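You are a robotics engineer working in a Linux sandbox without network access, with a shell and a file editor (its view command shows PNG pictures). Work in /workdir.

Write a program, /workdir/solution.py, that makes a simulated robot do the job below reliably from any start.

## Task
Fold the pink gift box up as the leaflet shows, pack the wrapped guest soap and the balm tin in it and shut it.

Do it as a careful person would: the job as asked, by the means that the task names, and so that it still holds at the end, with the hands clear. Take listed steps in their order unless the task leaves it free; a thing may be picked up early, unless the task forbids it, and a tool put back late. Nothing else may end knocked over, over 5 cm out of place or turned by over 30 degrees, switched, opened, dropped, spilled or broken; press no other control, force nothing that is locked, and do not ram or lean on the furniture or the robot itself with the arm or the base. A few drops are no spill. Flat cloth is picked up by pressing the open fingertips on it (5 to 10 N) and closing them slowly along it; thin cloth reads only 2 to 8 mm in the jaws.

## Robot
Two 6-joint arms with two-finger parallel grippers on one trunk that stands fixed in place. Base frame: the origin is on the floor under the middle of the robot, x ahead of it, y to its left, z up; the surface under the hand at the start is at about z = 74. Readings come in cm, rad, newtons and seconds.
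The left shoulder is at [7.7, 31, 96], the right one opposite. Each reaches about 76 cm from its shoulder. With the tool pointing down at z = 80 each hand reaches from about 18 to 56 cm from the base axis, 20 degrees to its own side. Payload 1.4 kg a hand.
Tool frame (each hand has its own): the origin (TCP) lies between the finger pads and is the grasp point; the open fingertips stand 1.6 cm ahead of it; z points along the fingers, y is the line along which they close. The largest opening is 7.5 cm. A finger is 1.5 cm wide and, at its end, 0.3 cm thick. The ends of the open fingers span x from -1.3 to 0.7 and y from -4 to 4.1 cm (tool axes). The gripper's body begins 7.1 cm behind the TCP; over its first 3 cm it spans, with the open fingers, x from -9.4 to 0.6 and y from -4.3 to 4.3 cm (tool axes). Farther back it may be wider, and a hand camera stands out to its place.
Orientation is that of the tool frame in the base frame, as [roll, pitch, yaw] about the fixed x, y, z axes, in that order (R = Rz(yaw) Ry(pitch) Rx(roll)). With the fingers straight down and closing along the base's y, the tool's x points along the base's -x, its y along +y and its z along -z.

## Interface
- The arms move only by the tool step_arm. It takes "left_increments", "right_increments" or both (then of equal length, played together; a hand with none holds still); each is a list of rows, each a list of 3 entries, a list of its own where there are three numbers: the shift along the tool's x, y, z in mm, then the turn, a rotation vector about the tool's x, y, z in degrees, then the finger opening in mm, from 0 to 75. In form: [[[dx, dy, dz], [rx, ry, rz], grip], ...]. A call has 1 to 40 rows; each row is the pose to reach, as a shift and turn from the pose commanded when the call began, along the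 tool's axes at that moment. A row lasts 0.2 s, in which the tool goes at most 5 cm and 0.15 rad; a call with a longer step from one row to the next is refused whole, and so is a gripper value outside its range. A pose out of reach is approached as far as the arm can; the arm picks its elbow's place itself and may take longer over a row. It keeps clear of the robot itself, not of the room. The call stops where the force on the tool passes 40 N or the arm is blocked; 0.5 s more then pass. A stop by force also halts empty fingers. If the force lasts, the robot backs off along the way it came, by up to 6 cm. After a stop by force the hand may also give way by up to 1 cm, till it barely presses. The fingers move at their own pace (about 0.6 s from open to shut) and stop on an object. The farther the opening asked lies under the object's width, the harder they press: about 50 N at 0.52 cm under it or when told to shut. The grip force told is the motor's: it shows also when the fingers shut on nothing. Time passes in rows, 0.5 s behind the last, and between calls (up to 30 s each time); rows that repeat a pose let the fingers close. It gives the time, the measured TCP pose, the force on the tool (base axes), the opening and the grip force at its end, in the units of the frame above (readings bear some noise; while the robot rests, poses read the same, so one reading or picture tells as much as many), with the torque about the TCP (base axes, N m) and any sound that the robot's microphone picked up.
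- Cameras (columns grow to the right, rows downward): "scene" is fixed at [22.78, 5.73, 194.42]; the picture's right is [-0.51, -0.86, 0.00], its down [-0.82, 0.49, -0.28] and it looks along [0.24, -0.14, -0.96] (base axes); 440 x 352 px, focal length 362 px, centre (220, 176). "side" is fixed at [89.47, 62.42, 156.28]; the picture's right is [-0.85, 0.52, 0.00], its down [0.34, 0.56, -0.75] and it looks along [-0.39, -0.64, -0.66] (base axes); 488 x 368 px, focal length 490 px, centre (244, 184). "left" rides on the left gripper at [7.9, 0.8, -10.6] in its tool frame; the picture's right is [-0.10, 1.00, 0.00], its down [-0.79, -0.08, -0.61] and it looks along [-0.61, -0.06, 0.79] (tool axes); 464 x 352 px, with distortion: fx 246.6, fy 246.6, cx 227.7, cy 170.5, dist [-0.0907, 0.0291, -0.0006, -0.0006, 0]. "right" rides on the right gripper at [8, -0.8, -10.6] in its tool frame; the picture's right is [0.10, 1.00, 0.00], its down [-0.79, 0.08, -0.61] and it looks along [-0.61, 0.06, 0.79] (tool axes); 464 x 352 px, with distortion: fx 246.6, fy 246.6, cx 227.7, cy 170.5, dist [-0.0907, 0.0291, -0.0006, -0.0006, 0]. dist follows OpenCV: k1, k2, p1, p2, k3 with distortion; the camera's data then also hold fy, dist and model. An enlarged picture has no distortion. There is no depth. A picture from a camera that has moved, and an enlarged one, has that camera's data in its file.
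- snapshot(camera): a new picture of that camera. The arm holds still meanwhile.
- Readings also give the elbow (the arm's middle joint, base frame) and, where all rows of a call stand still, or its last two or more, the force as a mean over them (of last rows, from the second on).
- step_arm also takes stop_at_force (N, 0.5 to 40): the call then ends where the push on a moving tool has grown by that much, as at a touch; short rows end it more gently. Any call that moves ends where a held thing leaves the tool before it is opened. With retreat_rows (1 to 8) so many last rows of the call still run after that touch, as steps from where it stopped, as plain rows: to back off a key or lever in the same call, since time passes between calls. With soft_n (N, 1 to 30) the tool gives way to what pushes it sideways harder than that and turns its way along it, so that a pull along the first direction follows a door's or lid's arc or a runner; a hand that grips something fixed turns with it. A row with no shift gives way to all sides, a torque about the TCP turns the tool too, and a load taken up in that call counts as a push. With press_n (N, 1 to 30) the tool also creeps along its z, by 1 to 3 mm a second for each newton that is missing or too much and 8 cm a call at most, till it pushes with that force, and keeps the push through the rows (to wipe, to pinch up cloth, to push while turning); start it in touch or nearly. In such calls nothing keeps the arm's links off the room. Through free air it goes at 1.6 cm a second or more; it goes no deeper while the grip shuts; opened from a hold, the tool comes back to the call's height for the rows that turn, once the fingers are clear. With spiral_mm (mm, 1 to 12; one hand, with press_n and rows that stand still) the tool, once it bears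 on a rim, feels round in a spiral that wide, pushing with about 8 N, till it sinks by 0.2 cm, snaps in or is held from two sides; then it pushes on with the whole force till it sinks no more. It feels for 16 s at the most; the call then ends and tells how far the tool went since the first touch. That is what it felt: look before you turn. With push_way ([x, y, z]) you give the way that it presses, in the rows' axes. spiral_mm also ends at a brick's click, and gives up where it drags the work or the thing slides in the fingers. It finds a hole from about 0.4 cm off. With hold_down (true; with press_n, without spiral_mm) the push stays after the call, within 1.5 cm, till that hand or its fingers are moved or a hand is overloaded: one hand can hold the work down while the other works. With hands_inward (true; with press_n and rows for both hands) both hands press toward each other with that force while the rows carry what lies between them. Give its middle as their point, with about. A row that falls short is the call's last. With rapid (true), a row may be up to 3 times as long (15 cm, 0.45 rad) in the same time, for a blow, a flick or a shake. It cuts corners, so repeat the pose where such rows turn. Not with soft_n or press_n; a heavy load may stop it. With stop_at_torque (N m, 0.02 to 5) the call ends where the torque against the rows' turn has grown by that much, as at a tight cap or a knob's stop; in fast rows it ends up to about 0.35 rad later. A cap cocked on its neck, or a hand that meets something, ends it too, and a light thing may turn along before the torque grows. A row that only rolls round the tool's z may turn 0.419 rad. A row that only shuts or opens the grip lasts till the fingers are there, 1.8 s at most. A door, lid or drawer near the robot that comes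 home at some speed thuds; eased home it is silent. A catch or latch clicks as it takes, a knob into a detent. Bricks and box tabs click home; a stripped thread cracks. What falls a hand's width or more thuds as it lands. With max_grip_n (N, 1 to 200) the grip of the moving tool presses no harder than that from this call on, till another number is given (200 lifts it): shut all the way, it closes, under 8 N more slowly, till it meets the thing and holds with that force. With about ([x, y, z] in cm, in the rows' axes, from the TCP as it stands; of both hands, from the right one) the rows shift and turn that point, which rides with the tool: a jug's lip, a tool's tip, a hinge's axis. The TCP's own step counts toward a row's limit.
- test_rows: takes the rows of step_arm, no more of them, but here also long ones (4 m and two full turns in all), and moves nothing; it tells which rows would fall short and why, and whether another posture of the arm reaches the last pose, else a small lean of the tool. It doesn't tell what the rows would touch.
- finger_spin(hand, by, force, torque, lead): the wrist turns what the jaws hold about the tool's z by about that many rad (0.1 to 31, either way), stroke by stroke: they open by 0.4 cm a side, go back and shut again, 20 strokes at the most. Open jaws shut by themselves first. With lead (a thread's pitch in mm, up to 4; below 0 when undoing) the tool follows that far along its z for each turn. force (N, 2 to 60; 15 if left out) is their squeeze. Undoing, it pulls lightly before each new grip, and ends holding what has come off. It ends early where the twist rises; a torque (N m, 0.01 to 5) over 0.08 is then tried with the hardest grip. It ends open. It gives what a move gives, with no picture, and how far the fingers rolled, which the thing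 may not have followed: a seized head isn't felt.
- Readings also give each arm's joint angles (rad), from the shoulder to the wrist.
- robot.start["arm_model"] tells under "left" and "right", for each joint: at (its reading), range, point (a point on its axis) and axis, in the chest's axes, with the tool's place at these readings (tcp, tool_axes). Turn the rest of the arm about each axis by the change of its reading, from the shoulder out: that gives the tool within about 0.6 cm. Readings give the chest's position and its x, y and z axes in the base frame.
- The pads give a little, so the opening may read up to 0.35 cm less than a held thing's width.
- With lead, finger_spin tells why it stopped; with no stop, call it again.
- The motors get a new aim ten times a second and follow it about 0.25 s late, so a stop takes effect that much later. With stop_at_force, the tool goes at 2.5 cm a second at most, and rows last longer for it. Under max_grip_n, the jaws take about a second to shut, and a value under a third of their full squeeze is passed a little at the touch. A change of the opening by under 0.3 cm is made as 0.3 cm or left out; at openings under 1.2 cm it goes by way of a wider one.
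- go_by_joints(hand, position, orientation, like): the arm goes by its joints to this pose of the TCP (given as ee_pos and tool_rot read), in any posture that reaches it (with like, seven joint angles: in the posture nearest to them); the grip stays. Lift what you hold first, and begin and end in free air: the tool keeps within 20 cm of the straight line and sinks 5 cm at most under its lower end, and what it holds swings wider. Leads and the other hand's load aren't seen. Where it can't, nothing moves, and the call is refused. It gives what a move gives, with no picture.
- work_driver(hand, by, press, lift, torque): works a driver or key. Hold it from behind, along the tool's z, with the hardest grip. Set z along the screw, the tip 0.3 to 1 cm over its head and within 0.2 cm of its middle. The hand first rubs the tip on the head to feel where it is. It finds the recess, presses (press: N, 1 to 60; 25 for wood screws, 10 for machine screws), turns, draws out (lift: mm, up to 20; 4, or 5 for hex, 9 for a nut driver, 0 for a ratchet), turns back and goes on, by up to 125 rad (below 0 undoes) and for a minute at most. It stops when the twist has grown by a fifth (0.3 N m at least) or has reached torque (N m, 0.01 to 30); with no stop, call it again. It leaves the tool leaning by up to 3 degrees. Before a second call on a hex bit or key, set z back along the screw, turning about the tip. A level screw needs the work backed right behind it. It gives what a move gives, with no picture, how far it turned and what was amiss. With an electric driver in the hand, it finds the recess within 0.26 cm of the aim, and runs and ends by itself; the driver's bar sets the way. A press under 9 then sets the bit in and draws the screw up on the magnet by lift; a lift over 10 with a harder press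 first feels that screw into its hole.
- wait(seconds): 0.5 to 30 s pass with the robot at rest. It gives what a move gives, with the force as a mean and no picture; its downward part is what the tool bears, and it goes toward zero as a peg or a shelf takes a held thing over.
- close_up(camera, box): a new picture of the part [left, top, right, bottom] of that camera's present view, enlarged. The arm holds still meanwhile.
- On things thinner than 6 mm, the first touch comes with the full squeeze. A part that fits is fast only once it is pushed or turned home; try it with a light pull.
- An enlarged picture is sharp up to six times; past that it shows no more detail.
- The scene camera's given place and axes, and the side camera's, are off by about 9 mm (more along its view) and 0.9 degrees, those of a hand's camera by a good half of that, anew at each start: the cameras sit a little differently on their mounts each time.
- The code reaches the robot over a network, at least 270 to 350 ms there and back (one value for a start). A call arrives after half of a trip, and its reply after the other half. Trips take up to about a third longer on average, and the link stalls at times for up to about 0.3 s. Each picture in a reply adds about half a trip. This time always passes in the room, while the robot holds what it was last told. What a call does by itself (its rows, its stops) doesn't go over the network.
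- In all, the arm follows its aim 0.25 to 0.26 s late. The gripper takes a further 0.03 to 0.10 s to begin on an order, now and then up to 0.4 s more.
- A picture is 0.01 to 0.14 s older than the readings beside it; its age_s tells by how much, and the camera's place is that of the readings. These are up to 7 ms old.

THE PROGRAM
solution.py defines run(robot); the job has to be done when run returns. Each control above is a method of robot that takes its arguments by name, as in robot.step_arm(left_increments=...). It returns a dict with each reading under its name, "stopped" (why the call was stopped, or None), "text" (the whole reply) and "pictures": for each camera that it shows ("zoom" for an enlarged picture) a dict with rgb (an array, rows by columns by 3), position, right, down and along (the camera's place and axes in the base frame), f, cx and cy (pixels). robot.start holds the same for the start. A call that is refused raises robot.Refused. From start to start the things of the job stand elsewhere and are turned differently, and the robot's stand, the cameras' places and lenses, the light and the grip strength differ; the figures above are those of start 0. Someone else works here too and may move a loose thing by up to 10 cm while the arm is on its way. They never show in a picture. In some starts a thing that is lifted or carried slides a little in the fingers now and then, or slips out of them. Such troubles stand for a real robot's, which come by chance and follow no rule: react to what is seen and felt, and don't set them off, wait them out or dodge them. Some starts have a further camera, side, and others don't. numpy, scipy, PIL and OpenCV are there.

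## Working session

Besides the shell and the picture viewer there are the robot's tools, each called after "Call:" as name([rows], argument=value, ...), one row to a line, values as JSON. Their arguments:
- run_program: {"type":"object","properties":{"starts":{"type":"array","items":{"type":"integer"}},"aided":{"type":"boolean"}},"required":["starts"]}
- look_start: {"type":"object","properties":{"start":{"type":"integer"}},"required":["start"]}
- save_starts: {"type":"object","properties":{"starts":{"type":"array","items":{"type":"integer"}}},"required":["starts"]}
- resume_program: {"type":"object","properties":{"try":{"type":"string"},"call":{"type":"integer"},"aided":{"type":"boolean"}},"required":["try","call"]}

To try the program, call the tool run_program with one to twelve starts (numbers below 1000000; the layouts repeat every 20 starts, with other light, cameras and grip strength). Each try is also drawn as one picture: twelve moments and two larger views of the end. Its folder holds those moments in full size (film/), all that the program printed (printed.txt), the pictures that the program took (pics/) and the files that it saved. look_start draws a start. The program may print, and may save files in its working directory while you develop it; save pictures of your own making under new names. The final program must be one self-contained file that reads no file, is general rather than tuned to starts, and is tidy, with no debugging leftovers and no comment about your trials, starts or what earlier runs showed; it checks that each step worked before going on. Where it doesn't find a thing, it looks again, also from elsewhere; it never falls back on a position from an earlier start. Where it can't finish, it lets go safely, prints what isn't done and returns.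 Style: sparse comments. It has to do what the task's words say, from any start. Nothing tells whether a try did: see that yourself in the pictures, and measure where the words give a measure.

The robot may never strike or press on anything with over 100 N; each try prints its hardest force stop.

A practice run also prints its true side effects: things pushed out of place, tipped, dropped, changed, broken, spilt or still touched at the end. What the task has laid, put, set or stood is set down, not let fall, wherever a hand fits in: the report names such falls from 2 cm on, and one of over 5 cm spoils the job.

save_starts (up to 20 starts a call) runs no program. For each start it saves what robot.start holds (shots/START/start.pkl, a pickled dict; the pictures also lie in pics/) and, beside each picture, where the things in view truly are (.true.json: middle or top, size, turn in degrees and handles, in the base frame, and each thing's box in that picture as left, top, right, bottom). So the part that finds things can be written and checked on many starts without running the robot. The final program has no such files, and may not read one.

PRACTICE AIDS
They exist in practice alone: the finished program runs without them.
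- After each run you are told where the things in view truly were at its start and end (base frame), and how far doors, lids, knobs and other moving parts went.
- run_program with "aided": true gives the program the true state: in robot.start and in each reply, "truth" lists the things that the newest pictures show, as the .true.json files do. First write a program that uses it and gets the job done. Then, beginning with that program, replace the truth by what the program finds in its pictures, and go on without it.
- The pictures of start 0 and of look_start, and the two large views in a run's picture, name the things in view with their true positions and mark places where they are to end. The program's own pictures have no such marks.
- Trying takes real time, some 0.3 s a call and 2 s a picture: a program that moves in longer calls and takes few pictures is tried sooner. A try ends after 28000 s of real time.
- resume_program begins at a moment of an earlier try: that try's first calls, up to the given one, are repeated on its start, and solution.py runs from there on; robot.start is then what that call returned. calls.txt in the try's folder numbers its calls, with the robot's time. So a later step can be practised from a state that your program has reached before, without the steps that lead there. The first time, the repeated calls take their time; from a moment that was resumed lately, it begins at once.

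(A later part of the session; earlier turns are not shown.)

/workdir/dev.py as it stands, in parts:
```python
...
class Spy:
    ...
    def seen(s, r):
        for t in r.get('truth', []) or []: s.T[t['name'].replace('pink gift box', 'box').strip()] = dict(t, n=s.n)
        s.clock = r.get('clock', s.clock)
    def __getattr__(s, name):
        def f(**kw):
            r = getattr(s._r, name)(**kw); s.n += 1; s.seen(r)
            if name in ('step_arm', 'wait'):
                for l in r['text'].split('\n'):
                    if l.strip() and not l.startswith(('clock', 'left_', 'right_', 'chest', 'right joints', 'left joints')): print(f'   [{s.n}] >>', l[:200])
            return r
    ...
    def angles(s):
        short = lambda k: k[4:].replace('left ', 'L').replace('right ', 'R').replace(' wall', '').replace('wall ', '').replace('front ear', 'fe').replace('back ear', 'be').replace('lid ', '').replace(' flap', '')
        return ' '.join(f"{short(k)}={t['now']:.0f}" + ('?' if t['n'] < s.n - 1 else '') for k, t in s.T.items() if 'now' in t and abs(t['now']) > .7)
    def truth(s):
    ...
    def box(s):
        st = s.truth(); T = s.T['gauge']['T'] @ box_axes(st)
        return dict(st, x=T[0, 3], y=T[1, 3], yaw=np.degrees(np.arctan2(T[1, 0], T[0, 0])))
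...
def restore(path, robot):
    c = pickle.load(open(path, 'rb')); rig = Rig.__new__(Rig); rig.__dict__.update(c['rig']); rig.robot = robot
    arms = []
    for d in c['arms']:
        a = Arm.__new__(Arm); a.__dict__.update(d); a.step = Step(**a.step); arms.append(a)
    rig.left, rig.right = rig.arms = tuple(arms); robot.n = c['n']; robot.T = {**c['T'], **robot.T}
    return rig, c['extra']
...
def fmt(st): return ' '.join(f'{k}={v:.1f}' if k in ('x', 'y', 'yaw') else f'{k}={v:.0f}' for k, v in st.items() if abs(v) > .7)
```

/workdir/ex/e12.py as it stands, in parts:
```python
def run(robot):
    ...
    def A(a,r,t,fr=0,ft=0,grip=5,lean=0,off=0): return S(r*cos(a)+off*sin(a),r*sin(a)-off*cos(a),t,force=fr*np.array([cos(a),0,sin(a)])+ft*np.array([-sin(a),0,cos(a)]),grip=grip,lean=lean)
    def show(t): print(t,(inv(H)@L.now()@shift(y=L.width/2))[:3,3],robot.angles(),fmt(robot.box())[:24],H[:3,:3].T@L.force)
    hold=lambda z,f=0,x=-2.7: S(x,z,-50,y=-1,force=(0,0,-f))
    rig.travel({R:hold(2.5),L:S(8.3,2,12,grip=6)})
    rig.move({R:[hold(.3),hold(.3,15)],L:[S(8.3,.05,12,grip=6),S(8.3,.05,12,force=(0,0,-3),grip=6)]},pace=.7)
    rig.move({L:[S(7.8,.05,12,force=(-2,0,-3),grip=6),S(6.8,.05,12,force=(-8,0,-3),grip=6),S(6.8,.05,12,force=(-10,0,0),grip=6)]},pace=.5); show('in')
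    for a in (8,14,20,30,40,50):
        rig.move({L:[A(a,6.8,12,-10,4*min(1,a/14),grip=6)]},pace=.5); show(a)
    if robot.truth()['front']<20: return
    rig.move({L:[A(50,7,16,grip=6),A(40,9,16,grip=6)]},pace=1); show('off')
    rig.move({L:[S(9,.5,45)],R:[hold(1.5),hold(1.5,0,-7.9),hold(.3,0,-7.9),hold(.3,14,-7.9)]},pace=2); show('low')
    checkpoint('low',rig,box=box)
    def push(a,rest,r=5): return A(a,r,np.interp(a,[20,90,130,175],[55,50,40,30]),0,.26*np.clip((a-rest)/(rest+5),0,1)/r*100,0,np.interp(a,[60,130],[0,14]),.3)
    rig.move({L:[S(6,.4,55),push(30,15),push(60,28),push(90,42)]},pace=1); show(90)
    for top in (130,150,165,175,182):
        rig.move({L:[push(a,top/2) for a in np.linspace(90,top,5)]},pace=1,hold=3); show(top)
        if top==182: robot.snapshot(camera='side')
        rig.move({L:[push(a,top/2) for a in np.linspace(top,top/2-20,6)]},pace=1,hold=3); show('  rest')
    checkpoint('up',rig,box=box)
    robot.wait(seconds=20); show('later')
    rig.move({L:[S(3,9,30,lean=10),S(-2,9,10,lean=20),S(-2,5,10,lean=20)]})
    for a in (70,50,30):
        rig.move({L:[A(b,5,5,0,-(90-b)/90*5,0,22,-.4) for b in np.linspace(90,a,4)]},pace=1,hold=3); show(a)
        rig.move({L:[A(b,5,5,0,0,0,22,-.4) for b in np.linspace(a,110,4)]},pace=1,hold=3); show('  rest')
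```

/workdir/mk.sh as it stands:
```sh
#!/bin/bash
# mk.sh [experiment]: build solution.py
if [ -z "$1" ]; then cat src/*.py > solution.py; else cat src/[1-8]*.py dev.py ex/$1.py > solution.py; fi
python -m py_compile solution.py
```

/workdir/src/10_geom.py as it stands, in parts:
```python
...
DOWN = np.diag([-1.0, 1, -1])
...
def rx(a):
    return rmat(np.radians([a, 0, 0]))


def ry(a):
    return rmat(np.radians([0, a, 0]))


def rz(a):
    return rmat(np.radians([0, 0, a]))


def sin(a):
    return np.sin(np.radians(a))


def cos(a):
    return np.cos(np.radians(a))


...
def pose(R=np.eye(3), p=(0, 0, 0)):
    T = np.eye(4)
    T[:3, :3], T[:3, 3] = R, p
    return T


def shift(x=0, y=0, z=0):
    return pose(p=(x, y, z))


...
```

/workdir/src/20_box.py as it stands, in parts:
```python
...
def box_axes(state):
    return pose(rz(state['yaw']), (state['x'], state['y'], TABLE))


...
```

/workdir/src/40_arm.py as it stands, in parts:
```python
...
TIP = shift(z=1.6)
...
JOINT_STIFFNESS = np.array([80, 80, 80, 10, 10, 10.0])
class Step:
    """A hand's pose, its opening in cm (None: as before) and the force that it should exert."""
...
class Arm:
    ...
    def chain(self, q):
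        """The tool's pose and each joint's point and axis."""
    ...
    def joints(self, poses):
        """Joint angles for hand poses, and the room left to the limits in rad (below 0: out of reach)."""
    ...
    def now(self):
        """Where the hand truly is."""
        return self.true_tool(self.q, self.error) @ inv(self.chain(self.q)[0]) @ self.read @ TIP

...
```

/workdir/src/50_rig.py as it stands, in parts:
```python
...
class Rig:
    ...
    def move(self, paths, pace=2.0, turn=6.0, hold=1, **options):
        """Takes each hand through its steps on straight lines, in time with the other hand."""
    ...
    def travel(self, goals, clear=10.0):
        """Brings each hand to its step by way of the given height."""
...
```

```bash
cd /workdir && cat > ex/e13.py <<'EOF'
def run(robot):
    robot=Spy(robot); rig,ex=restore('/workdir/runs/015_start4/ck_drag.pkl',robot)
    L,R=rig.arms; box=robot.box(); B=box_axes(box)
    H=B@shift(-5.65)@pose(rz(180)); flip=-1; arm=L; r0=6.8
    def S(x,z,tilt,y=-3,force=(0,0,0),grip=6,lean=0):
        return Step(H@pose(rx(flip*lean)@ry(tilt)@rz(90*flip)@DOWN,(x,y,z))@shift(y=flip*grip/2),grip,H[:3,:3]@force)
    tip=lambda: (inv(H)@arm.now()@shift(y=-flip*arm.width/2))[[0,2],3]
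    hold=lambda z,f=0: S(-3,z,-50,y=0,force=(0,0,-f),grip=0)
    rig.travel({R:hold(2.5),arm:S(r0+1.5,2,16)})
    rig.move({R:[hold(.3),hold(.3,15)]},pace=.7)
    for t,g,lean,F in ((4,7.5,0,5),(8,6,0,5),(14,6,0,5),(20,6,0,5),(26,6,0,5),(8,6,15,5),(14,6,15,5),(8,6,-10,5),(12,0,0,5),(18,0,0,5),(8,6,0,16)):
        k=dict(grip=g,lean=lean)
        rig.move({arm:[S(r0+1.5,1,t,**k),S(r0+1.5,.05,t,**k),S(r0+1.5,.05,t,force=(0,0,-3),**k),S(r0+1,.05,t,force=(-2,0,-3),**k),S(r0-.4,.05,t,force=(-2-F,0,-3),**k),S(r0-.4,.05,t,force=(-F,0,0),**k)]},pace=.6); p0=tip(); out=[]
        for z in np.arange(.5,5,.35):
            rig.move({arm:[S(r0-.4-z*z/14,z,t,force=(-F,0,0),**k)]},pace=.5,hold=0); a=robot.truth()['front']
            if out and a<out[-1][0]-2: break
            out.append((a,*tip(),*(H[:3,:3].T@arm.force)[[0,2]]))
        print(t,g,lean,F,p0,' | '.join('%.1f (%.2f %.2f) %.1f %.1f'%o for o in out[-2:]))
        if out[-1][0]>20: 
            for o in out: print(np.array(o))
            break
        rig.move({arm:[S(r0-1,3,t,**k),S(r0+1.5,3,t,**k)]},pace=1)
EOF
./mk.sh e13
```

```text
(no output)
```

Call:
resume_program(try="015_start4", call=45, aided=true)

```text
start 4: the program ran to its end; ended at 256 s after 112 calls; force stops 0; side effects: gift box is still touched; gift box front is still touched; picture: runs/026_start4/film.png
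truly, at the start (base frame, cm): pink gift box middle [32.2, -17.3, 74.1], turned -93.0 degrees; wrapped guest soap middle [43.8, 26.1, 75.4], turned -95.0 degrees; pink gift box inside top [32.6, -17.4, 74.3], turned -93.0 degrees; balm tin middle [43.0, 16.8, 75.3], turned -95.0 degrees; pink gift box back wall middle [41.2, -17.8, 74.1], turned to -0.0 degrees (shut 90.0, open 0.0); pink gift box left inner wall middle [33.1, 2.3, 74.1], turned to 0.0 degrees (shut 90.0, open 0.0); pink gift box left wall top middle [32.9, -1.4, 74.1], turned to 0.0 degrees (shut 90.0, open 0.0); pink gift box left back ear middle [41.6, -6.8, 74.1], turned to 0.0 degrees (shut 90.0, open 0.0); pink gift box left outer wall middle [32.7, -5.1, 74.1], turned to -0.0 degrees (shut 90.0, open 0.0); pink gift box front wall middle [23.1, -16.9, 74.1], turned to -0.0 degrees (shut 90.0, open 0.0); pink gift box right back ear middle [40.5, -28.8, 74.1], turned to 0.0 degrees (shut 90.0, open 0.0); pink gift box right outer wall middle [31.6, -29.6, 74.1], turned to -0.0 degrees (shut 90.0, open 0.0); pink gift box lid middle [50.1, -18.2, 74.1], turned to -0.0 degrees (shut 90.0, open 0.0); pink gift box left front ear middle [23.8, -5.9, 74.1], turned to -0.0 degrees (shut 90.0, open 0.0); pink gift box left lid wing middle [50.6, -8.0, 74.1], turned to 0.0 degrees (shut 90.0, open 0.0); bamboo tray middle [43.4, 22.0, 74.6], turned -95.0 degrees
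truly, at the end (base frame, cm): pink gift box middle [36.7, -19.8, 74.1], turned 175.0 degrees; wrapped guest soap middle [43.8, 26.1, 75.4], turned -95.0 degrees; pink gift box inside top [36.7, -20.2, 74.3], turned 175.0 degrees; balm tin middle [43.0, 16.8, 75.3], turned -95.0 degrees; pink gift box front wall middle [37.3, -13.8, 77.5], turned to 84.1 degrees (shut 90.0, open 0.0); pink gift box left front ear middle [48.2, -14.8, 77.4], turned to 0.4 degrees (shut 90.0, open 0.0); pink gift box right front ear middle [26.3, -12.8, 77.4], turned to 1.1 degrees (shut 90.0, open 0.0); pink gift box back wall middle [35.9, -28.8, 74.2], turned to 0.1 degrees (shut 90.0, open 0.0); pink gift box left outer wall middle [48.9, -20.9, 74.2], turned to 0.5 degrees (shut 90.0, open 0.0); pink gift box right outer wall middle [24.5, -18.7, 74.2], turned to 0.5 degrees (shut 90.0, open 0.0); pink gift box left wall top middle [52.7, -21.2, 74.2], turned to -0.3 degrees (shut 90.0, open 0.0); pink gift box left back ear middle [46.9, -29.6, 74.2], turned to 0.3 degrees (shut 90.0, open 0.0); pink gift box right back ear middle [25.0, -27.6, 74.2], turned to 0.6 degrees (shut 90.0, open 0.0); pink gift box right wall top middle [20.8, -18.3, 74.2], turned to 0.0 degrees (shut 90.0, open 0.0); pink gift box left inner wall middle [56.3, -21.5, 74.2], turned to -0.3 degrees (shut 90.0, open 0.0); pink gift box right inner wall middle [17.2, -18.0, 74.2], turned to 0.0 degrees (shut 90.0, open 0.0)
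truly, parts that move: pink gift box back wall turns from 90 (shut) to 0 (open) degrees: -0 at the start, -0 to 0.1 on the way, 0.1 at the end; pink gift box left inner wall turns from 90 (shut) to 0 (open) degrees: 0 at the start, -0.3 to 0 on the way, -0.3 at the end; pink gift box left wall top turns from 90 (shut) to 0 (open) degrees: 0 at the start, -0.3 to 0 on the way, -0.3 at the end; pink gift box left back ear turns from 90 (shut) to 0 (open) degrees: 0 at the start, 0 to 0.3 on the way, 0.3 at the end; pink gift box left outer wall turns from 90 (shut) to 0 (open) degrees: -0 at the start, -0 to 0.5 on the way, 0.5 at the end; pink gift box front wall turns from 90 (shut) to 0 (open) degrees: -0 at the start, -0 to 84.4 on the way, 84.1 at the end; pink gift box right back ear turns from 90 (shut) to 0 (open) degrees: 0 at the start, 0 to 0.6 on the way, 0.6 at the end; pink gift box right outer wall turns from 90 (shut) to 0 (open) degrees: -0 at the start, -0 to 0.5 on the way, 0.5 at the end
17 rad)
   [112] >> left hand out of reach, approached as far as the arm can: row 1 (row 1: the arm can't take that pose from this posture; short by 0.9 cm and 0.017 rad)
   [113] >> left hand out of reach, approached as far as the arm can: row 1 (row 1: the arm can't take that pose from this posture; short by 1.0 cm and 0.017 rad)
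   [114] >> left hand out of reach, approached as far as the arm can: row 1 (row 1: the arm can't take that pose from this posture; short by 0.8 cm and 0.0 rad)
   [115] >> left hand out of reach, approached as far as the arm can: row 1 (row 1: the arm can't take that pose from this posture; short by 0.8 cm and 0.0 rad)
   [116] >> left hand out of reach, approached as far as the arm can: row 1 (row 1: the arm can't take that pose from this posture; short by 1.0 cm and 0.017 rad)
   [117] >> left hand out of reach, approached as far as the arm can: row 1 (row 1: the arm can't take that pose from this posture; short by 0.9 cm and 0.0 rad)
   [118] >> left hand out of reach, approached as far as the arm can: row 1 (row 1: the arm can't take that pose from this posture; short by 0.7 cm and 0.0 rad)
   [119] >> left hand out of reach, approached as far as the arm can: row 1 (row 1: the arm can't take that pose from this posture; short by 0.8 cm and 0.0 rad)
   [120] >> left hand out of reach, approached as far as the arm can: row 1 (row 1: the arm can't take that pose from this posture; short by 0.8 cm and 0.0 rad)
   [121] >> left hand out of reach, approached as far as the arm can: row 1 (row 1: the arm can't take that pose from this posture; short by 0.8 cm and 0.0 rad)
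8 6 -10 5 [7.78 1.39] 0.2 (5.27 1.82) 0.6 0.2 | 0.2 (5.21 1.85) 0.2 -0.5
   [122] >> left hand out of reach, approached as far as the arm can: row 1 (row 1: the arm can't take that pose from this posture; short by 0.6 cm and 0.035 rad)
12 0 0 5 [6.36 0.39] 3.8 (6.36 0.59) 5.8 -1.7 | 4.6 (6.36 0.74) 4.4 -2.4
18 0 0 5 [6.38 0.23] 1.2 (2.10 5.38) 0.9 -2.0 | 1.2 (1.91 5.77) 0.3 -1.2
8 6 0 16 [3.6  0.73] 84.2 (-2.14 5.32) 6.0 -4.0 | 84.1 (-2.18 5.50) -4.7 -5.0
[ 7.8   3.57  0.94 14.96 -1.1 ]
[10.7   3.55  1.26 18.26 -0.9 ]
[12.5   3.46  1.6  -1.1  -2.5 ]
[13.3   3.45  1.6  15.76 -1.2 ]
[14.9   3.4   1.81 10.55 -1.4 ]
[20.5   3.22  2.5  13.02 -4.4 ]
[24.4   3.07  2.77 19.85 -1.1 ]
[54.9   0.76  4.44  9.97  0.3 ]
[79.8  -1.83  5.    6.13 -2.8 ]
[84.4  -2.16  5.19 10.66 -2.4 ]
[84.3  -2.18  5.24  7.37 -3.5 ]
[84.2  -2.14  5.32  6.03 -4.  ]
[84.1  -2.18  5.5  -4.65 -5.  ]
```

```bash
cd /workdir && grep -v '>>' runs/026_start4/printed.txt | head -8 | cut -c1-140
```

```text
4 7.5 0 5 [ 6.43 -0.02] 4.5 (6.17 0.63) 10.8 1.1 | 11.8 (6.04 1.47) 7.8 0.3
8 6 0 5 [6.15 0.13] 7.4 (6.09 1.00) 4.9 -3.0 | 10.0 (6.09 1.24) 12.2 -2.5
14 6 0 5 [6.16 0.11] 7.6 (6.12 1.07) 5.4 -3.3 | 10.0 (6.08 1.33) 12.2 -2.3
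20 6 0 5 [6.19 0.21] 6.3 (6.15 0.94) 5.8 -1.7 | 7.8 (6.12 1.17) 3.6 -3.1
26 6 0 5 [6.21 0.27] 4.0 (6.19 0.73) 4.8 -2.4 | 6.3 (6.16 0.98) 4.4 -2.4
8 6 15 5 [6.18 0.23] 5.9 (6.12 0.95) 5.1 -1.6 | 7.5 (6.14 1.18) 6.4 -2.2
14 6 15 5 [6.2  0.36] 3.5 (6.20 0.72) 11.2 -1.0 | 5.9 (6.14 1.01) 4.7 -1.6
8 6 -10 5 [7.78 1.39] 0.2 (5.27 1.82) 0.6 0.2 | 0.2 (5.21 1.85) 0.2 -0.5
```

```bash
cd /workdir && python - <<'EOF'
s=open('ex/e12.py').read()
a=s.index("    hold=lambda"); b=s.index("    for top in")
s=s[:a]+"""    hold=lambda z,f=0,h=0,x=-7.7: S(x,z,-50,y=-1,force=(h,0,-f))
    k=dict(grip=6)
    rig.travel({R:hold(2.5),L:S(8.3,2,8,**k)})
    rig.move({R:[hold(.3),hold(.3,16)],L:[S(8.3,.05,8,**k),S(8.3,.05,8,force=(0,0,-3),**k)]},pace=.7)
    rig.move({L:[S(7.8,.05,8,force=(-2,0,-3),**k),S(6.6,.05,8,force=(-6,0,-3),**k),S(6.4,.05,8,force=(-14,0,-1),**k)],R:[hold(.3,16),hold(.3,16,1),hold(.3,16,7)]},pace=.5); show('in')
    for a,r,t,fr,ft in ((14,6.4,8,-14,4.5),(30,6.4,12,-13,4.5),(45,6.2,22,-10,4.5),(65,5.6,35,-4,5),(90,5.2,45,-1,5.5)):
        rig.move({L:[A(a,r,t,fr,ft,grip=6)],R:[hold(.3,16,(ft*sin(a)-fr*cos(a))/2)]},pace=.6); show(a)
    if robot.truth()['front']<20: return
    def push(a,rest,r=5.2): return A(a,r,np.interp(a,[20,90,130,175],[55,45,40,30]),0,.3*np.clip((a-rest)/(rest+5),0,1)/r*100,5,np.interp(a,[60,130],[0,14]),.1)
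"""+s[b:]
s=s.replace("rig.move({L:[S(3,9,30,lean=10)","rig.move({L:[S(4,4,45,lean=5,grip=5),S(3,9,30,lean=10)")
open('ex/e12.py','w').write(s)
EOF
./mk.sh e12
```

```text
(no output)
```

Call:
resume_program(try="015_start4", call=45, aided=true)

```text
start 4: the program ran to its end; ended at 110 s after 8 calls; force stops 0; side effects: gift box is still touched; picture: runs/027_start4/film.png
truly, at the start (base frame, cm): pink gift box middle [32.2, -17.3, 74.1], turned -93.0 degrees; wrapped guest soap middle [43.8, 26.1, 75.4], turned -95.0 degrees; pink gift box inside top [32.6, -17.4, 74.3], turned -93.0 degrees; balm tin middle [43.0, 16.8, 75.3], turned -95.0 degrees; pink gift box back wall middle [41.2, -17.8, 74.1], turned to -0.0 degrees (shut 90.0, open 0.0); pink gift box left inner wall middle [33.1, 2.3, 74.1], turned to 0.0 degrees (shut 90.0, open 0.0); pink gift box left wall top middle [32.9, -1.4, 74.1], turned to 0.0 degrees (shut 90.0, open 0.0); pink gift box left back ear middle [41.6, -6.8, 74.1], turned to 0.0 degrees (shut 90.0, open 0.0); pink gift box left outer wall middle [32.7, -5.1, 74.1], turned to -0.0 degrees (shut 90.0, open 0.0); pink gift box front wall middle [23.1, -16.9, 74.1], turned to -0.0 degrees (shut 90.0, open 0.0); pink gift box right back ear middle [40.5, -28.8, 74.1], turned to 0.0 degrees (shut 90.0, open 0.0); pink gift box right outer wall middle [31.6, -29.6, 74.1], turned to -0.0 degrees (shut 90.0, open 0.0); pink gift box lid middle [50.1, -18.2, 74.1], turned to -0.0 degrees (shut 90.0, open 0.0); pink gift box left front ear middle [23.8, -5.9, 74.1], turned to -0.0 degrees (shut 90.0, open 0.0); pink gift box left lid wing middle [50.6, -8.0, 74.1], turned to 0.0 degrees (shut 90.0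, open 0.0); bamboo tray middle [43.4, 22.0, 74.6], turned -95.0 degrees
truly, at the end (base frame, cm): pink gift box middle [37.0, -19.0, 74.1], turned 179.0 degrees; wrapped guest soap middle [43.8, 26.1, 75.4], turned -95.0 degrees; pink gift box inside top [37.0, -19.4, 74.3], turned 179.0 degrees; balm tin middle [43.0, 16.8, 75.3], turned -95.0 degrees; pink gift box back wall middle [36.8, -28.0, 74.2], turned to 0.1 degrees (shut 90.0, open 0.0); pink gift box front wall middle [37.2, -10.0, 74.1], turned to 0.0 degrees (shut 90.0, open 0.0); pink gift box left outer wall middle [49.3, -19.2, 74.2], turned to 0.2 degrees (shut 90.0, open 0.0); pink gift box left back ear middle [47.9, -28.1, 74.2], turned to 0.2 degrees (shut 90.0, open 0.0); pink gift box left front ear middle [48.2, -10.3, 74.2], turned to 0.1 degrees (shut 90.0, open 0.0); pink gift box right outer wall middle [24.8, -18.7, 74.2], turned to 0.7 degrees (shut 90.0, open 0.0); pink gift box right back ear middle [25.8, -27.7, 74.2], turned to 0.5 degrees (shut 90.0, open 0.0); pink gift box left wall top middle [53.0, -19.3, 74.2], turned to -0.2 degrees (shut 90.0, open 0.0); pink gift box right front ear middle [26.2, -9.8, 74.2], turned to 0.4 degrees (shut 90.0, open 0.0); pink gift box lid middle [36.7, -36.9, 74.2], turned to -0.2 degrees (shut 90.0, open 0.0); pink gift box right wall top middle [21.1, -18.6, 74.2], turned to 0.2 degrees (shut 90.0, open 0.0); pink gift box left inner wall middle [56.7, -19.4, 74.2], turned to -0.2 degrees (shut 90.0, open 0.0)
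truly, parts that move: pink gift box back wall turns from 90 (shut) to 0 (open) degrees: -0 at the start, -0 to 0.1 on the way, 0.1 at the end; pink gift box left inner wall turns from 90 (shut) to 0 (open) degrees: 0 at the start, -0.2 to 0 on the way, -0.2 at the end; pink gift box left wall top turns from 90 (shut) to 0 (open) degrees: 0 at the start, -0.2 to 0 on the way, -0.2 at the end; pink gift box left back ear turns from 90 (shut) to 0 (open) degrees: 0 at the start, 0 to 0.2 on the way, 0.2 at the end; pink gift box left outer wall turns from 90 (shut) to 0 (open) degrees: -0 at the start, -0 to 0.2 on the way, 0.2 at the end; pink gift box front wall turns from 90 (shut) to 0 (open) degrees: -0 at the start, -0 to 0.1 on the way, 0 at the end; pink gift box right back ear turns from 90 (shut) to 0 (open) degrees: 0 at the start, 0 to 0.5 on the way, 0.5 at the end; pink gift box right outer wall turns from 90 (shut) to 0 (open) degrees: -0 at the start, -0 to 0.7 on the way, 0.7 at the end
in [ 5.68 -3.14  0.09]  x=37.7 y=-17.4 yaw=-89.0 [14.11  0.21  0.6 ]
14 [-2.82 -2.53  2.41]  x=37.6 y=-18.5 yaw=-90.6 [-0.01 -0.2  -2.1 ]
30 [-2.96 -3.15  4.22]  x=37.6 y=-18.5 yaw=-90.6 [ 0.02  0.7  -0.6 ]
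45 [-0.85 -2.96  4.21]  x=37.6 y=-18.5 yaw=-90.6 [-2.17 -2.54 -1.1 ]
65 [-0.35 -2.8   5.03]  x=37.6 y=-18.5 yaw=-90.6 [-1.65 -1.66 -0.4 ]
90 [-1.99 -2.68  5.22]  x=37.6 y=-18.5 yaw=-90.6 [-0.95 -1.87 -1.7 ]
```

```bash
cd /workdir && python - <<'EOF'
s=open('ex/e12.py').read()
a=s.index("    rig.move({L:[S(7.8"); b=s.index("    if robot.truth()['front']<20")
s=s[:a]+"""    rig.move({L:[S(7.8,.05,8,force=(-2,0,-3),**k),S(6.5,.05,8,force=(-7,0,-3),**k),S(6.5,.05,8,force=(-6,0,0),**k),S(6.5,.5,8,force=(-6,0,1.5),**k)],R:[hold(.3,16),hold(.3,16,1),hold(.3,16,2)]},pace=.5); show('nudge')
    rig.move({L:[S(6.8,.5,8,force=(0,0,1),**k),S(7.8,.5,10,**k),S(7.8,.05,14,force=(0,0,-4),**k)]},pace=.5); show('off'); print(robot.truth()['front'])
    rig.move({L:[S(7.4,.05,14,force=(-2,0,-4),**k),S(6.5,.05,14,force=(-8,0,-4),**k),S(6.4,.05,14,force=(-11,0,-2),**k)],R:[hold(.3,16),hold(.3,16,2),hold(.3,16,5)]},pace=.5); show('in')
    for a,r,t,fr,ft in ((14,6.4,16,-11,4.5),(30,6.4,22,-10,4.5),(45,6.2,30,-7,4.5),(65,5.6,38,-3,5),(90,5.2,45,-1,5.5)):
        rig.move({L:[A(a,r,t,fr,ft,grip=6)],R:[hold(.3,16,(ft*sin(a)-fr*cos(a))/2)]},pace=.6); show(a)
"""+s[b:]
open('ex/e12.py','w').write(s)
EOF
./mk.sh e12
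```

```text
(no output)
```

Call:
resume_program(try="015_start4", call=45, aided=true)

```text
start 4: the program ran to its end; ended at 115 s after 10 calls; force stops 0; side effects: gift box is still touched; picture: runs/028_start4/film.png
truly, at the start (base frame, cm): pink gift box middle [32.2, -17.3, 74.1], turned -93.0 degrees; wrapped guest soap middle [43.8, 26.1, 75.4], turned -95.0 degrees; pink gift box inside top [32.6, -17.4, 74.3], turned -93.0 degrees; balm tin middle [43.0, 16.8, 75.3], turned -95.0 degrees; pink gift box back wall middle [41.2, -17.8, 74.1], turned to -0.0 degrees (shut 90.0, open 0.0); pink gift box left inner wall middle [33.1, 2.3, 74.1], turned to 0.0 degrees (shut 90.0, open 0.0); pink gift box left wall top middle [32.9, -1.4, 74.1], turned to 0.0 degrees (shut 90.0, open 0.0); pink gift box left back ear middle [41.6, -6.8, 74.1], turned to 0.0 degrees (shut 90.0, open 0.0); pink gift box left outer wall middle [32.7, -5.1, 74.1], turned to -0.0 degrees (shut 90.0, open 0.0); pink gift box front wall middle [23.1, -16.9, 74.1], turned to -0.0 degrees (shut 90.0, open 0.0); pink gift box right back ear middle [40.5, -28.8, 74.1], turned to 0.0 degrees (shut 90.0, open 0.0); pink gift box right outer wall middle [31.6, -29.6, 74.1], turned to -0.0 degrees (shut 90.0, open 0.0); pink gift box lid middle [50.1, -18.2, 74.1], turned to -0.0 degrees (shut 90.0, open 0.0); pink gift box left front ear middle [23.8, -5.9, 74.1], turned to -0.0 degrees (shut 90.0, open 0.0); pink gift box left lid wing middle [50.6, -8.0, 74.1], turned to 0.0 degrees (shut 90.0, open 0.0); bamboo tray middle [43.4, 22.0, 74.6], turned -95.0 degrees
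truly, at the end (base frame, cm): pink gift box middle [37.1, -17.7, 74.1], turned -180.0 degrees; wrapped guest soap middle [43.8, 26.1, 75.4], turned -95.0 degrees; pink gift box inside top [37.1, -18.1, 74.3], turned -180.0 degrees; balm tin middle [43.0, 16.8, 75.3], turned -95.0 degrees; pink gift box back wall middle [37.1, -26.7, 74.1], turned to 0.0 degrees (shut 90.0, open 0.0); pink gift box front wall middle [37.0, -8.6, 74.2], turned to 0.1 degrees (shut 90.0, open 0.0); pink gift box left back ear middle [48.1, -26.5, 74.2], turned to 0.2 degrees (shut 90.0, open 0.0); pink gift box left outer wall middle [49.3, -17.6, 74.2], turned to 0.2 degrees (shut 90.0, open 0.0); pink gift box right back ear middle [26.1, -26.7, 74.2], turned to 0.1 degrees (shut 90.0, open 0.0); pink gift box left front ear middle [48.0, -8.7, 74.2], turned to 0.1 degrees (shut 90.0, open 0.0); pink gift box right outer wall middle [24.8, -17.8, 74.2], turned to 0.0 degrees (shut 90.0, open 0.0); pink gift box lid middle [37.2, -35.6, 74.2], turned to 0.0 degrees (shut 90.0, open 0.0); pink gift box left wall top middle [53.0, -17.5, 74.2], turned to 0.0 degrees (shut 90.0, open 0.0); pink gift box right front ear middle [26.0, -8.8, 74.2], turned to 0.1 degrees (shut 90.0, open 0.0); pink gift box right wall top middle [21.1, -17.8, 74.2], turned to -0.0 degrees (shut 90.0, open 0.0); pink gift box left lid wing middle [47.4, -35.5, 74.2], turned to 0.1 degrees (shut 90.0, open 0.0)
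truly, parts that move: pink gift box back wall turns from 90 (shut) to 0 (open) degrees: -0 at the start, -0 to -0 on the way, 0 at the end; pink gift box left inner wall turns from 90 (shut) to 0 (open) degrees: 0 at the start, 0 to 0 on the way, 0 at the end; pink gift box left wall top turns from 90 (shut) to 0 (open) degrees: 0 at the start, 0 to 0 on the way, 0 at the end; pink gift box left back ear turns from 90 (shut) to 0 (open) degrees: 0 at the start, 0 to 0.2 on the way, 0.2 at the end; pink gift box left outer wall turns from 90 (shut) to 0 (open) degrees: -0 at the start, -0 to 0.2 on the way, 0.2 at the end; pink gift box front wall turns from 90 (shut) to 0 (open) degrees: -0 at the start, -0 to 14.3 on the way, 0.1 at the end; pink gift box right back ear turns from 90 (shut) to 0 (open) degrees: 0 at the start, 0 to 0.1 on the way, 0.1 at the end; pink gift box right outer wall turns from 90 (shut) to 0 (open) degrees: -0 at the start, -0 to -0 on the way, 0 at the end
nudge [ 6.3  -3.17  0.24] front=1 x=37.6 y=-17.1 yaw=-88.6 [ 0.53 -6.22 -2.6 ]
off [ 7.32 -3.05 -0.04]  x=37.6 y=-17.1 yaw=-88.6 [-3.89 -3.29  5.  ]
0.4
in [ 6.15 -2.89  0.13]  x=37.7 y=-17.1 yaw=-88.6 [14.49  3.    2.9 ]
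14 [ 6.01 -2.94  0.84] front=5 x=37.7 y=-17.1 yaw=-88.9 [ 3.04 -9.59 -2.6 ]
30 [ 6.03 -2.93  1.5 ] front=11 x=37.7 y=-17.1 yaw=-88.9 [  0.06 -12.31  -3.2 ]
45 [ 6.06 -2.94  1.76] front=13 x=37.7 y=-17.1 yaw=-88.9 [ 6.6  -3.88 -1.5 ]
65 [ 5.98 -2.92  1.94] front=14 x=37.7 y=-17.1 yaw=-88.9 [ 5.82 -6.76 -2.  ]
90 [-1.99 -2.79  5.37]  x=37.7 y=-17.2 yaw=-89.0 [-2.06 -2.04  0.1 ]
```

```bash
cd /workdir && head -c 600 runs/028_start4/calls.txt; echo; tail -3 runs/028_start4/calls.txt | cut -c1-300; ls runs/028_start4; python - <<'EOF'
s=open('ex/e12.py').read()
s=s.replace("    def show(t): print(t,(inv(H)@L.now()@shift(y=L.width/2))[:3,3],robot.angles(),fmt(robot.box())[:24],H[:3,:3].T@L.force)",
"""    def show(t):
        r=robot.last; T,p,ax=L.chain(L.q); tip=(L.read@TIP@shift(y=L.width/2))[:3,3]
        tau=np.cross(ax,L.read[:3,3]-p)@L.force/100+ax@np.array(r['left_wrist_torque']); dq=L.joints(L.aim@TIP)[0]-L.joints(L.read@TIP)[0]
        J=np.cross(ax,tip-p)/100; sg=np.array([.3,.5,.4,.07,.07,.07]); F=np.linalg.lstsq(J/sg[:,None],-tau/sg,rcond=None)[0]
        print(t,(inv(H)@L.now()@shift(y=L.width/2))[[0,2],3],robot.angles(),'tau',-tau,'Kdq',dq*JOINT_STIFFNESS,'F',H[:3,:3].T@F)
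        if t=='in': print(L.q, H[:3,:3].T@J.T@(J/JOINT_STIFFNESS[:,None])@H[:3,:3]*100)""")
open('ex/e12.py','w').write(s)
s=open('dev.py').read()
s=s.replace("s.n += 1; s.seen(r)","s.n += 1; s.seen(r); s.last = r")
open('dev.py','w').write(s)
EOF
./mk.sh e12
```

```text
1 3.6 s step_arm
2 3.9 s snapshot
3 4.8 s close_up
4 8.2 s step_arm
5 8.5 s snapshot
6 9.0 s close_up
7 9.5 s close_up
8 11.6 s step_arm
9 11.9 s close_up
10 15.2 s step_arm
11 15.6 s snapshot
12 19.6 s step_arm
13 19.9 s snapshot
14 23.2 s step_arm
15 23.5 s snapshot
16 26.6 s step_arm
17 27.0 s snapshot
18 29.5 s step_arm
19 29.8 s snapshot
20 32.5 s step_arm
21 32.9 s snapshot
22 36.4 s step_arm
23 41.6 s step_arm
24 42.0 s snapshot
25 42.5 s close_up
26 43.0 s close_up
27 45.0 s step_arm
28 45.4 s close_up
29 48.0 s step_arm
30 48.3 s snapshot
31 51.7 s step_arm
32 52.0 s snapshot
33 55.3 
53 110.8 s step_arm
54 112.7 s step_arm
55 114.5 s step_arm
calls.txt
film
film.png
printed.txt
solution.py
```

Call:
resume_program(try="015_start4", call=45, aided=true)

```text
start 4: the program ran to its end; ended at 197 s after 29 calls; force stops 0; side effects: gift box is still touched; picture: runs/029_start4/film.png
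truly, at the start (base frame, cm): pink gift box middle [32.2, -17.3, 74.1], turned -93.0 degrees; wrapped guest soap middle [43.8, 26.1, 75.4], turned -95.0 degrees; pink gift box inside top [32.6, -17.4, 74.3], turned -93.0 degrees; balm tin middle [43.0, 16.8, 75.3], turned -95.0 degrees; pink gift box back wall middle [41.2, -17.8, 74.1], turned to -0.0 degrees (shut 90.0, open 0.0); pink gift box left inner wall middle [33.1, 2.3, 74.1], turned to 0.0 degrees (shut 90.0, open 0.0); pink gift box left wall top middle [32.9, -1.4, 74.1], turned to 0.0 degrees (shut 90.0, open 0.0); pink gift box left back ear middle [41.6, -6.8, 74.1], turned to 0.0 degrees (shut 90.0, open 0.0); pink gift box left outer wall middle [32.7, -5.1, 74.1], turned to -0.0 degrees (shut 90.0, open 0.0); pink gift box front wall middle [23.1, -16.9, 74.1], turned to -0.0 degrees (shut 90.0, open 0.0); pink gift box right back ear middle [40.5, -28.8, 74.1], turned to 0.0 degrees (shut 90.0, open 0.0); pink gift box right outer wall middle [31.6, -29.6, 74.1], turned to -0.0 degrees (shut 90.0, open 0.0); pink gift box lid middle [50.1, -18.2, 74.1], turned to -0.0 degrees (shut 90.0, open 0.0); pink gift box left front ear middle [23.8, -5.9, 74.1], turned to -0.0 degrees (shut 90.0, open 0.0); pink gift box left lid wing middle [50.6, -8.0, 74.1], turned to 0.0 degrees (shut 90.0, open 0.0); bamboo tray middle [43.4, 22.0, 74.6], turned -95.0 degrees
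truly, at the end (base frame, cm): pink gift box middle [37.0, -17.4, 74.1], turned -179.0 degrees; wrapped guest soap middle [43.8, 26.1, 75.4], turned -95.0 degrees; pink gift box inside top [37.0, -17.8, 74.3], turned -179.0 degrees; balm tin middle [43.0, 16.8, 75.3], turned -95.0 degrees; pink gift box front wall middle [36.9, -9.5, 76.6], turned to 47.2 degrees (shut 90.0, open 0.0); pink gift box back wall middle [37.2, -26.5, 74.1], turned to 0.0 degrees (shut 90.0, open 0.0); pink gift box left front ear middle [47.9, -9.3, 76.4], turned to -5.4 degrees (shut 90.0, open 0.0); pink gift box left back ear middle [48.2, -26.2, 74.2], turned to 0.1 degrees (shut 90.0, open 0.0); pink gift box left outer wall middle [49.3, -17.3, 74.2], turned to 0.0 degrees (shut 90.0, open 0.0); pink gift box right back ear middle [26.2, -26.5, 74.2], turned to 0.3 degrees (shut 90.0, open 0.0); pink gift box right outer wall middle [24.8, -17.6, 74.2], turned to 0.0 degrees (shut 90.0, open 0.0); pink gift box right front ear middle [25.9, -9.5, 76.4], turned to -5.4 degrees (shut 90.0, open 0.0); pink gift box lid middle [37.3, -35.4, 74.1], turned to -0.0 degrees (shut 90.0, open 0.0); pink gift box left wall top middle [53.0, -17.2, 74.2], turned to -0.0 degrees (shut 90.0, open 0.0); pink gift box right wall top middle [21.1, -17.6, 74.2], turned to 0.0 degrees (shut 90.0, open 0.0); pink gift box left lid wing middle [47.5, -35.2, 74.2], turned to 0.1 degrees (shut 90.0, open 0.0)
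truly, parts that move: pink gift box back wall turns from 90 (shut) to 0 (open) degrees: -0 at the start, -0 to -0 on the way, 0 at the end; pink gift box left inner wall turns from 90 (shut) to 0 (open) degrees: 0 at the start, 0 to 0 on the way, 0 at the end; pink gift box left wall top turns from 90 (shut) to 0 (open) degrees: 0 at the start, 0 to 0 on the way, -0 at the end; pink gift box left back ear turns from 90 (shut) to 0 (open) degrees: 0 at the start, 0 to 0.1 on the way, 0.1 at the end; pink gift box left outer wall turns from 90 (shut) to 0 (open) degrees: -0 at the start, -0 to 0.1 on the way, 0 at the end; pink gift box front wall turns from 90 (shut) to 0 (open) degrees: -0 at the start, -0 to 148.5 on the way, 47.2 at the end; pink gift box right back ear turns from 90 (shut) to 0 (open) degrees: 0 at the start, 0 to 0.4 on the way, 0.3 at the end; pink gift box right outer wall turns from 90 (shut) to 0 (open) degrees: -0 at the start, -0 to 0.2 on the way, 0 at the end
 tau [ 2.14 -0.82 -2.18 -1.51 -0.47  0.18] Kdq [ 2.58 -1.46 -0.32 -1.13 -0.73  0.19] F [-8.18 -1.55 -1.48]
  rest [3.96 2.59] front=35 tau [ 0.55 -0.65  0.23  0.23 -0.54 -0.  ] Kdq [-0.49 -1.32  0.23 -0.16 -0.18 -0.01] F [0.77 2.13 2.46]
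150 [-2.48  2.2 ] front=137 Lfe=-5 Rfe=-5 tau [ 1.82  2.62 -0.2  -1.14 -0.02  0.21] Kdq [ 1.87  3.16  0.27 -0.67 -0.1   0.12] F [-8.48 -2.19 -7.86]
  rest [2.82 4.01] front=74 Lfe=-1 Rfe=-1 tau [ 0.03  0.56  0.41  0.12  0.08 -0.07] Kdq [-0.58 -0.61  1.13 -0.1  -0.13  0.  ] F [ 0.14  0.2  -1.04]
165 [-3.57  2.56] front=143 Lfe=-18 Rfe=-18 tau [ 1.38  4.61  0.91 -1.11  0.32  0.05] Kdq [ 1.54  4.68  3.34 -0.75  0.2   0.07] F [ -8.5   -3.4  -11.81]
  rest [2.28 4.26] front=81 Lfe=-6 Rfe=-6 tau [-0.01 -0.69 -0.65 -0.26 -0.07  0.1 ] Kdq [-0.68 -0.48  0.36 -0.03 -0.11  0.  ] F [-0.72 -0.57  1.15]
175 [-3.71  2.39] front=146 Lfe=-26 Rfe=-26 tau [ 1.11  6.48  2.44 -0.52  0.46 -0.05] Kdq [ 1.66  5.49  4.56 -0.75  0.34  0.08] F [ -6.49  -2.7  -14.53]
  rest [1.87 4.24] front=85 Lfe=-10 Rfe=-10 tau [-0.07  0.44  0.53  0.23 -0.01 -0.06] Kdq [-0.59 -1.1   0.74 -0.01 -0.11 -0.03] F [ 0.88  0.64 -0.36]
182 [-3.87  2.32] front=148 Lfe=-32 Rfe=-32 tau [ 1.97  7.77  3.96  0.44  0.05 -0.13] Kdq [ 1.43  6.95  3.64 -0.55  0.42  0.04] F [ -4.87   0.87 -15.32]
  rest [1.69 4.2 ] front=88 Lfe=-15 Rfe=-15 tau [-0.06  0.14  0.39  0.22 -0.07 -0.04] Kdq [-0.56 -1.24  0.69 -0.04 -0.15 -0.03] F [1.03 0.72 0.21]
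## checkpoint up call 66 t=155
later [1.69 4.2 ] front=88 Lfe=-15 Rfe=-15 tau [-0.09  0.1   0.35  0.18 -0.02 -0.06] Kdq [-0.56 -1.24  0.69 -0.04 -0.15 -0.03] F [0.91 0.49 0.06]
70 [1.14 4.04] front=70 Lfe=-15 Rfe=-15 tau [-0.63  0.47  1.09  0.91  0.18 -0.18] Kdq [-0.76 -1.9   2.24  0.15  0.1  -0.08] F [3.47 1.39 0.31]
  rest [-2.25  4.48] front=70 Lfe=-15 Rfe=-15 tau [ 0.22 -0.96 -1.16 -0.86 -0.05  0.16] Kdq [ 0.02 -1.5   2.74 -0.19  0.03  0.03] F [-2.82 -1.61  0.76]
50 [2.52 3.31] front=49 Lfe=-6 Rfe=-6 tau [-0.98 -0.34 -0.04  0.19  0.34 -0.12] Kdq [-1.1  -1.16  2.45  0.38  0.22 -0.19] F [ 1.87 -0.85  1.11]
  rest [-2.17  4.38] front=70 Lfe=-11 Rfe=-11 tau [ 0.55  0.03 -0.   -0.02 -0.14  0.05] Kdq [ 0.23 -0.93  1.26 -0.03  0.04  0.03] F [-0.6   0.62 -0.1 ]
30 [3.91 1.84] front=20 Lfe=-2 Rfe=-2 tau [-1.2   1.44  1.81  1.14  0.44 -0.26] Kdq [-1.17 -1.01  3.18  0.39  0.13 -0.14] F [ 4.79  0.83 -1.15]
  rest [-2.1   4.31] front=47 Lfe=-5 Rfe=-5 tau [ 0.11 -0.77 -1.16 -0.96 -0.01  0.17] Kdq [ 0.22 -0.95  1.08 -0.01  0.03  0.09] F [-3.08 -2.08  0.26]
```

```bash
cd /workdir && head -14 runs/029_start4/printed.txt | cut -c1-200
```

```text
nudge [6.31 0.22] front=1 tau [ 2.03 -2.36 -2.26 -1.47 -0.86  0.3 ] Kdq [ 2.24 -4.77  3.64 -1.42 -0.68  0.27] F [-7.41 -1.19  2.27]
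off [ 7.41 -0.06] front=1 tau [-0.01  2.99  2.26  0.76  0.15 -0.22] Kdq [-0.48  0.39  3.66 -0.16  0.2  -0.15] F [ 2.28  2.36 -4.89]
1.1
in [6.15 0.11] front=1 tau [ 3.55 -0.71 -2.54 -2.52 -1.24  0.5 ] Kdq [ 3.61 -1.71  0.3  -2.07 -1.07  0.4 ] F [-12.68  -1.52  -2.86]
[0.72 1.15 0.94 0.9  1.34 0.71] [[ 0.69  0.1  -0.19]
 [ 0.1   0.79 -0.07]
 [-0.19 -0.07  0.36]]
14 [6.07 0.71] front=5 tau [ 4.01 -1.93 -2.   -1.23 -1.59  0.41] Kdq [ 3.43 -5.18 -0.12 -2.15 -1.56  0.47] F [-9.66  2.27  1.89]
30 [6.03 1.45] front=12 tau [ 4.4  -0.73 -0.45 -0.2  -1.61  0.31] Kdq [ 2.93 -3.83 -0.98 -1.74 -1.52  0.41] F [-7.15  5.34  0.96]
45 [6.04 1.78] front=15 tau [ 2.27 -2.04 -3.52 -2.45 -0.94  0.39] Kdq [ 2.67 -3.92 -0.18 -1.43 -1.29  0.46] F [-11.25  -3.4    0.54]
65 [5.96 1.87] front=15 tau [ 3.64 -1.27 -1.49 -0.91 -1.38  0.4 ] Kdq [ 3.37 -3.47 -0.99 -1.66 -1.4   0.54] F [-8.71  2.38  1.3 ]
90 [1.28 3.31] front=63 tau [ 3.07 -0.85 -1.12 -0.72 -0.9   0.21] Kdq [ 1.81 -2.12  0.34 -1.17 -0.77  0.34] F [-6.98  1.9   0.52]
130 [0.11 0.67] front=59 tau [ 2.14 -0.82 -2.18 -1.51 -0.47  0.18] Kdq [ 2.58 -1.46 -0.32 -1.13 -0.73  0.19] F [-8.18 -1.55 -1.48]
  rest [3.96 2.59] front=35 tau [ 0.55 -0.65  0.23  0.23 -0.54 -0.  ] Kdq [-0.49 -1.32  0.23 -0.16 -0.18 -0.01] F [0.77 2.13 2.46]
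```

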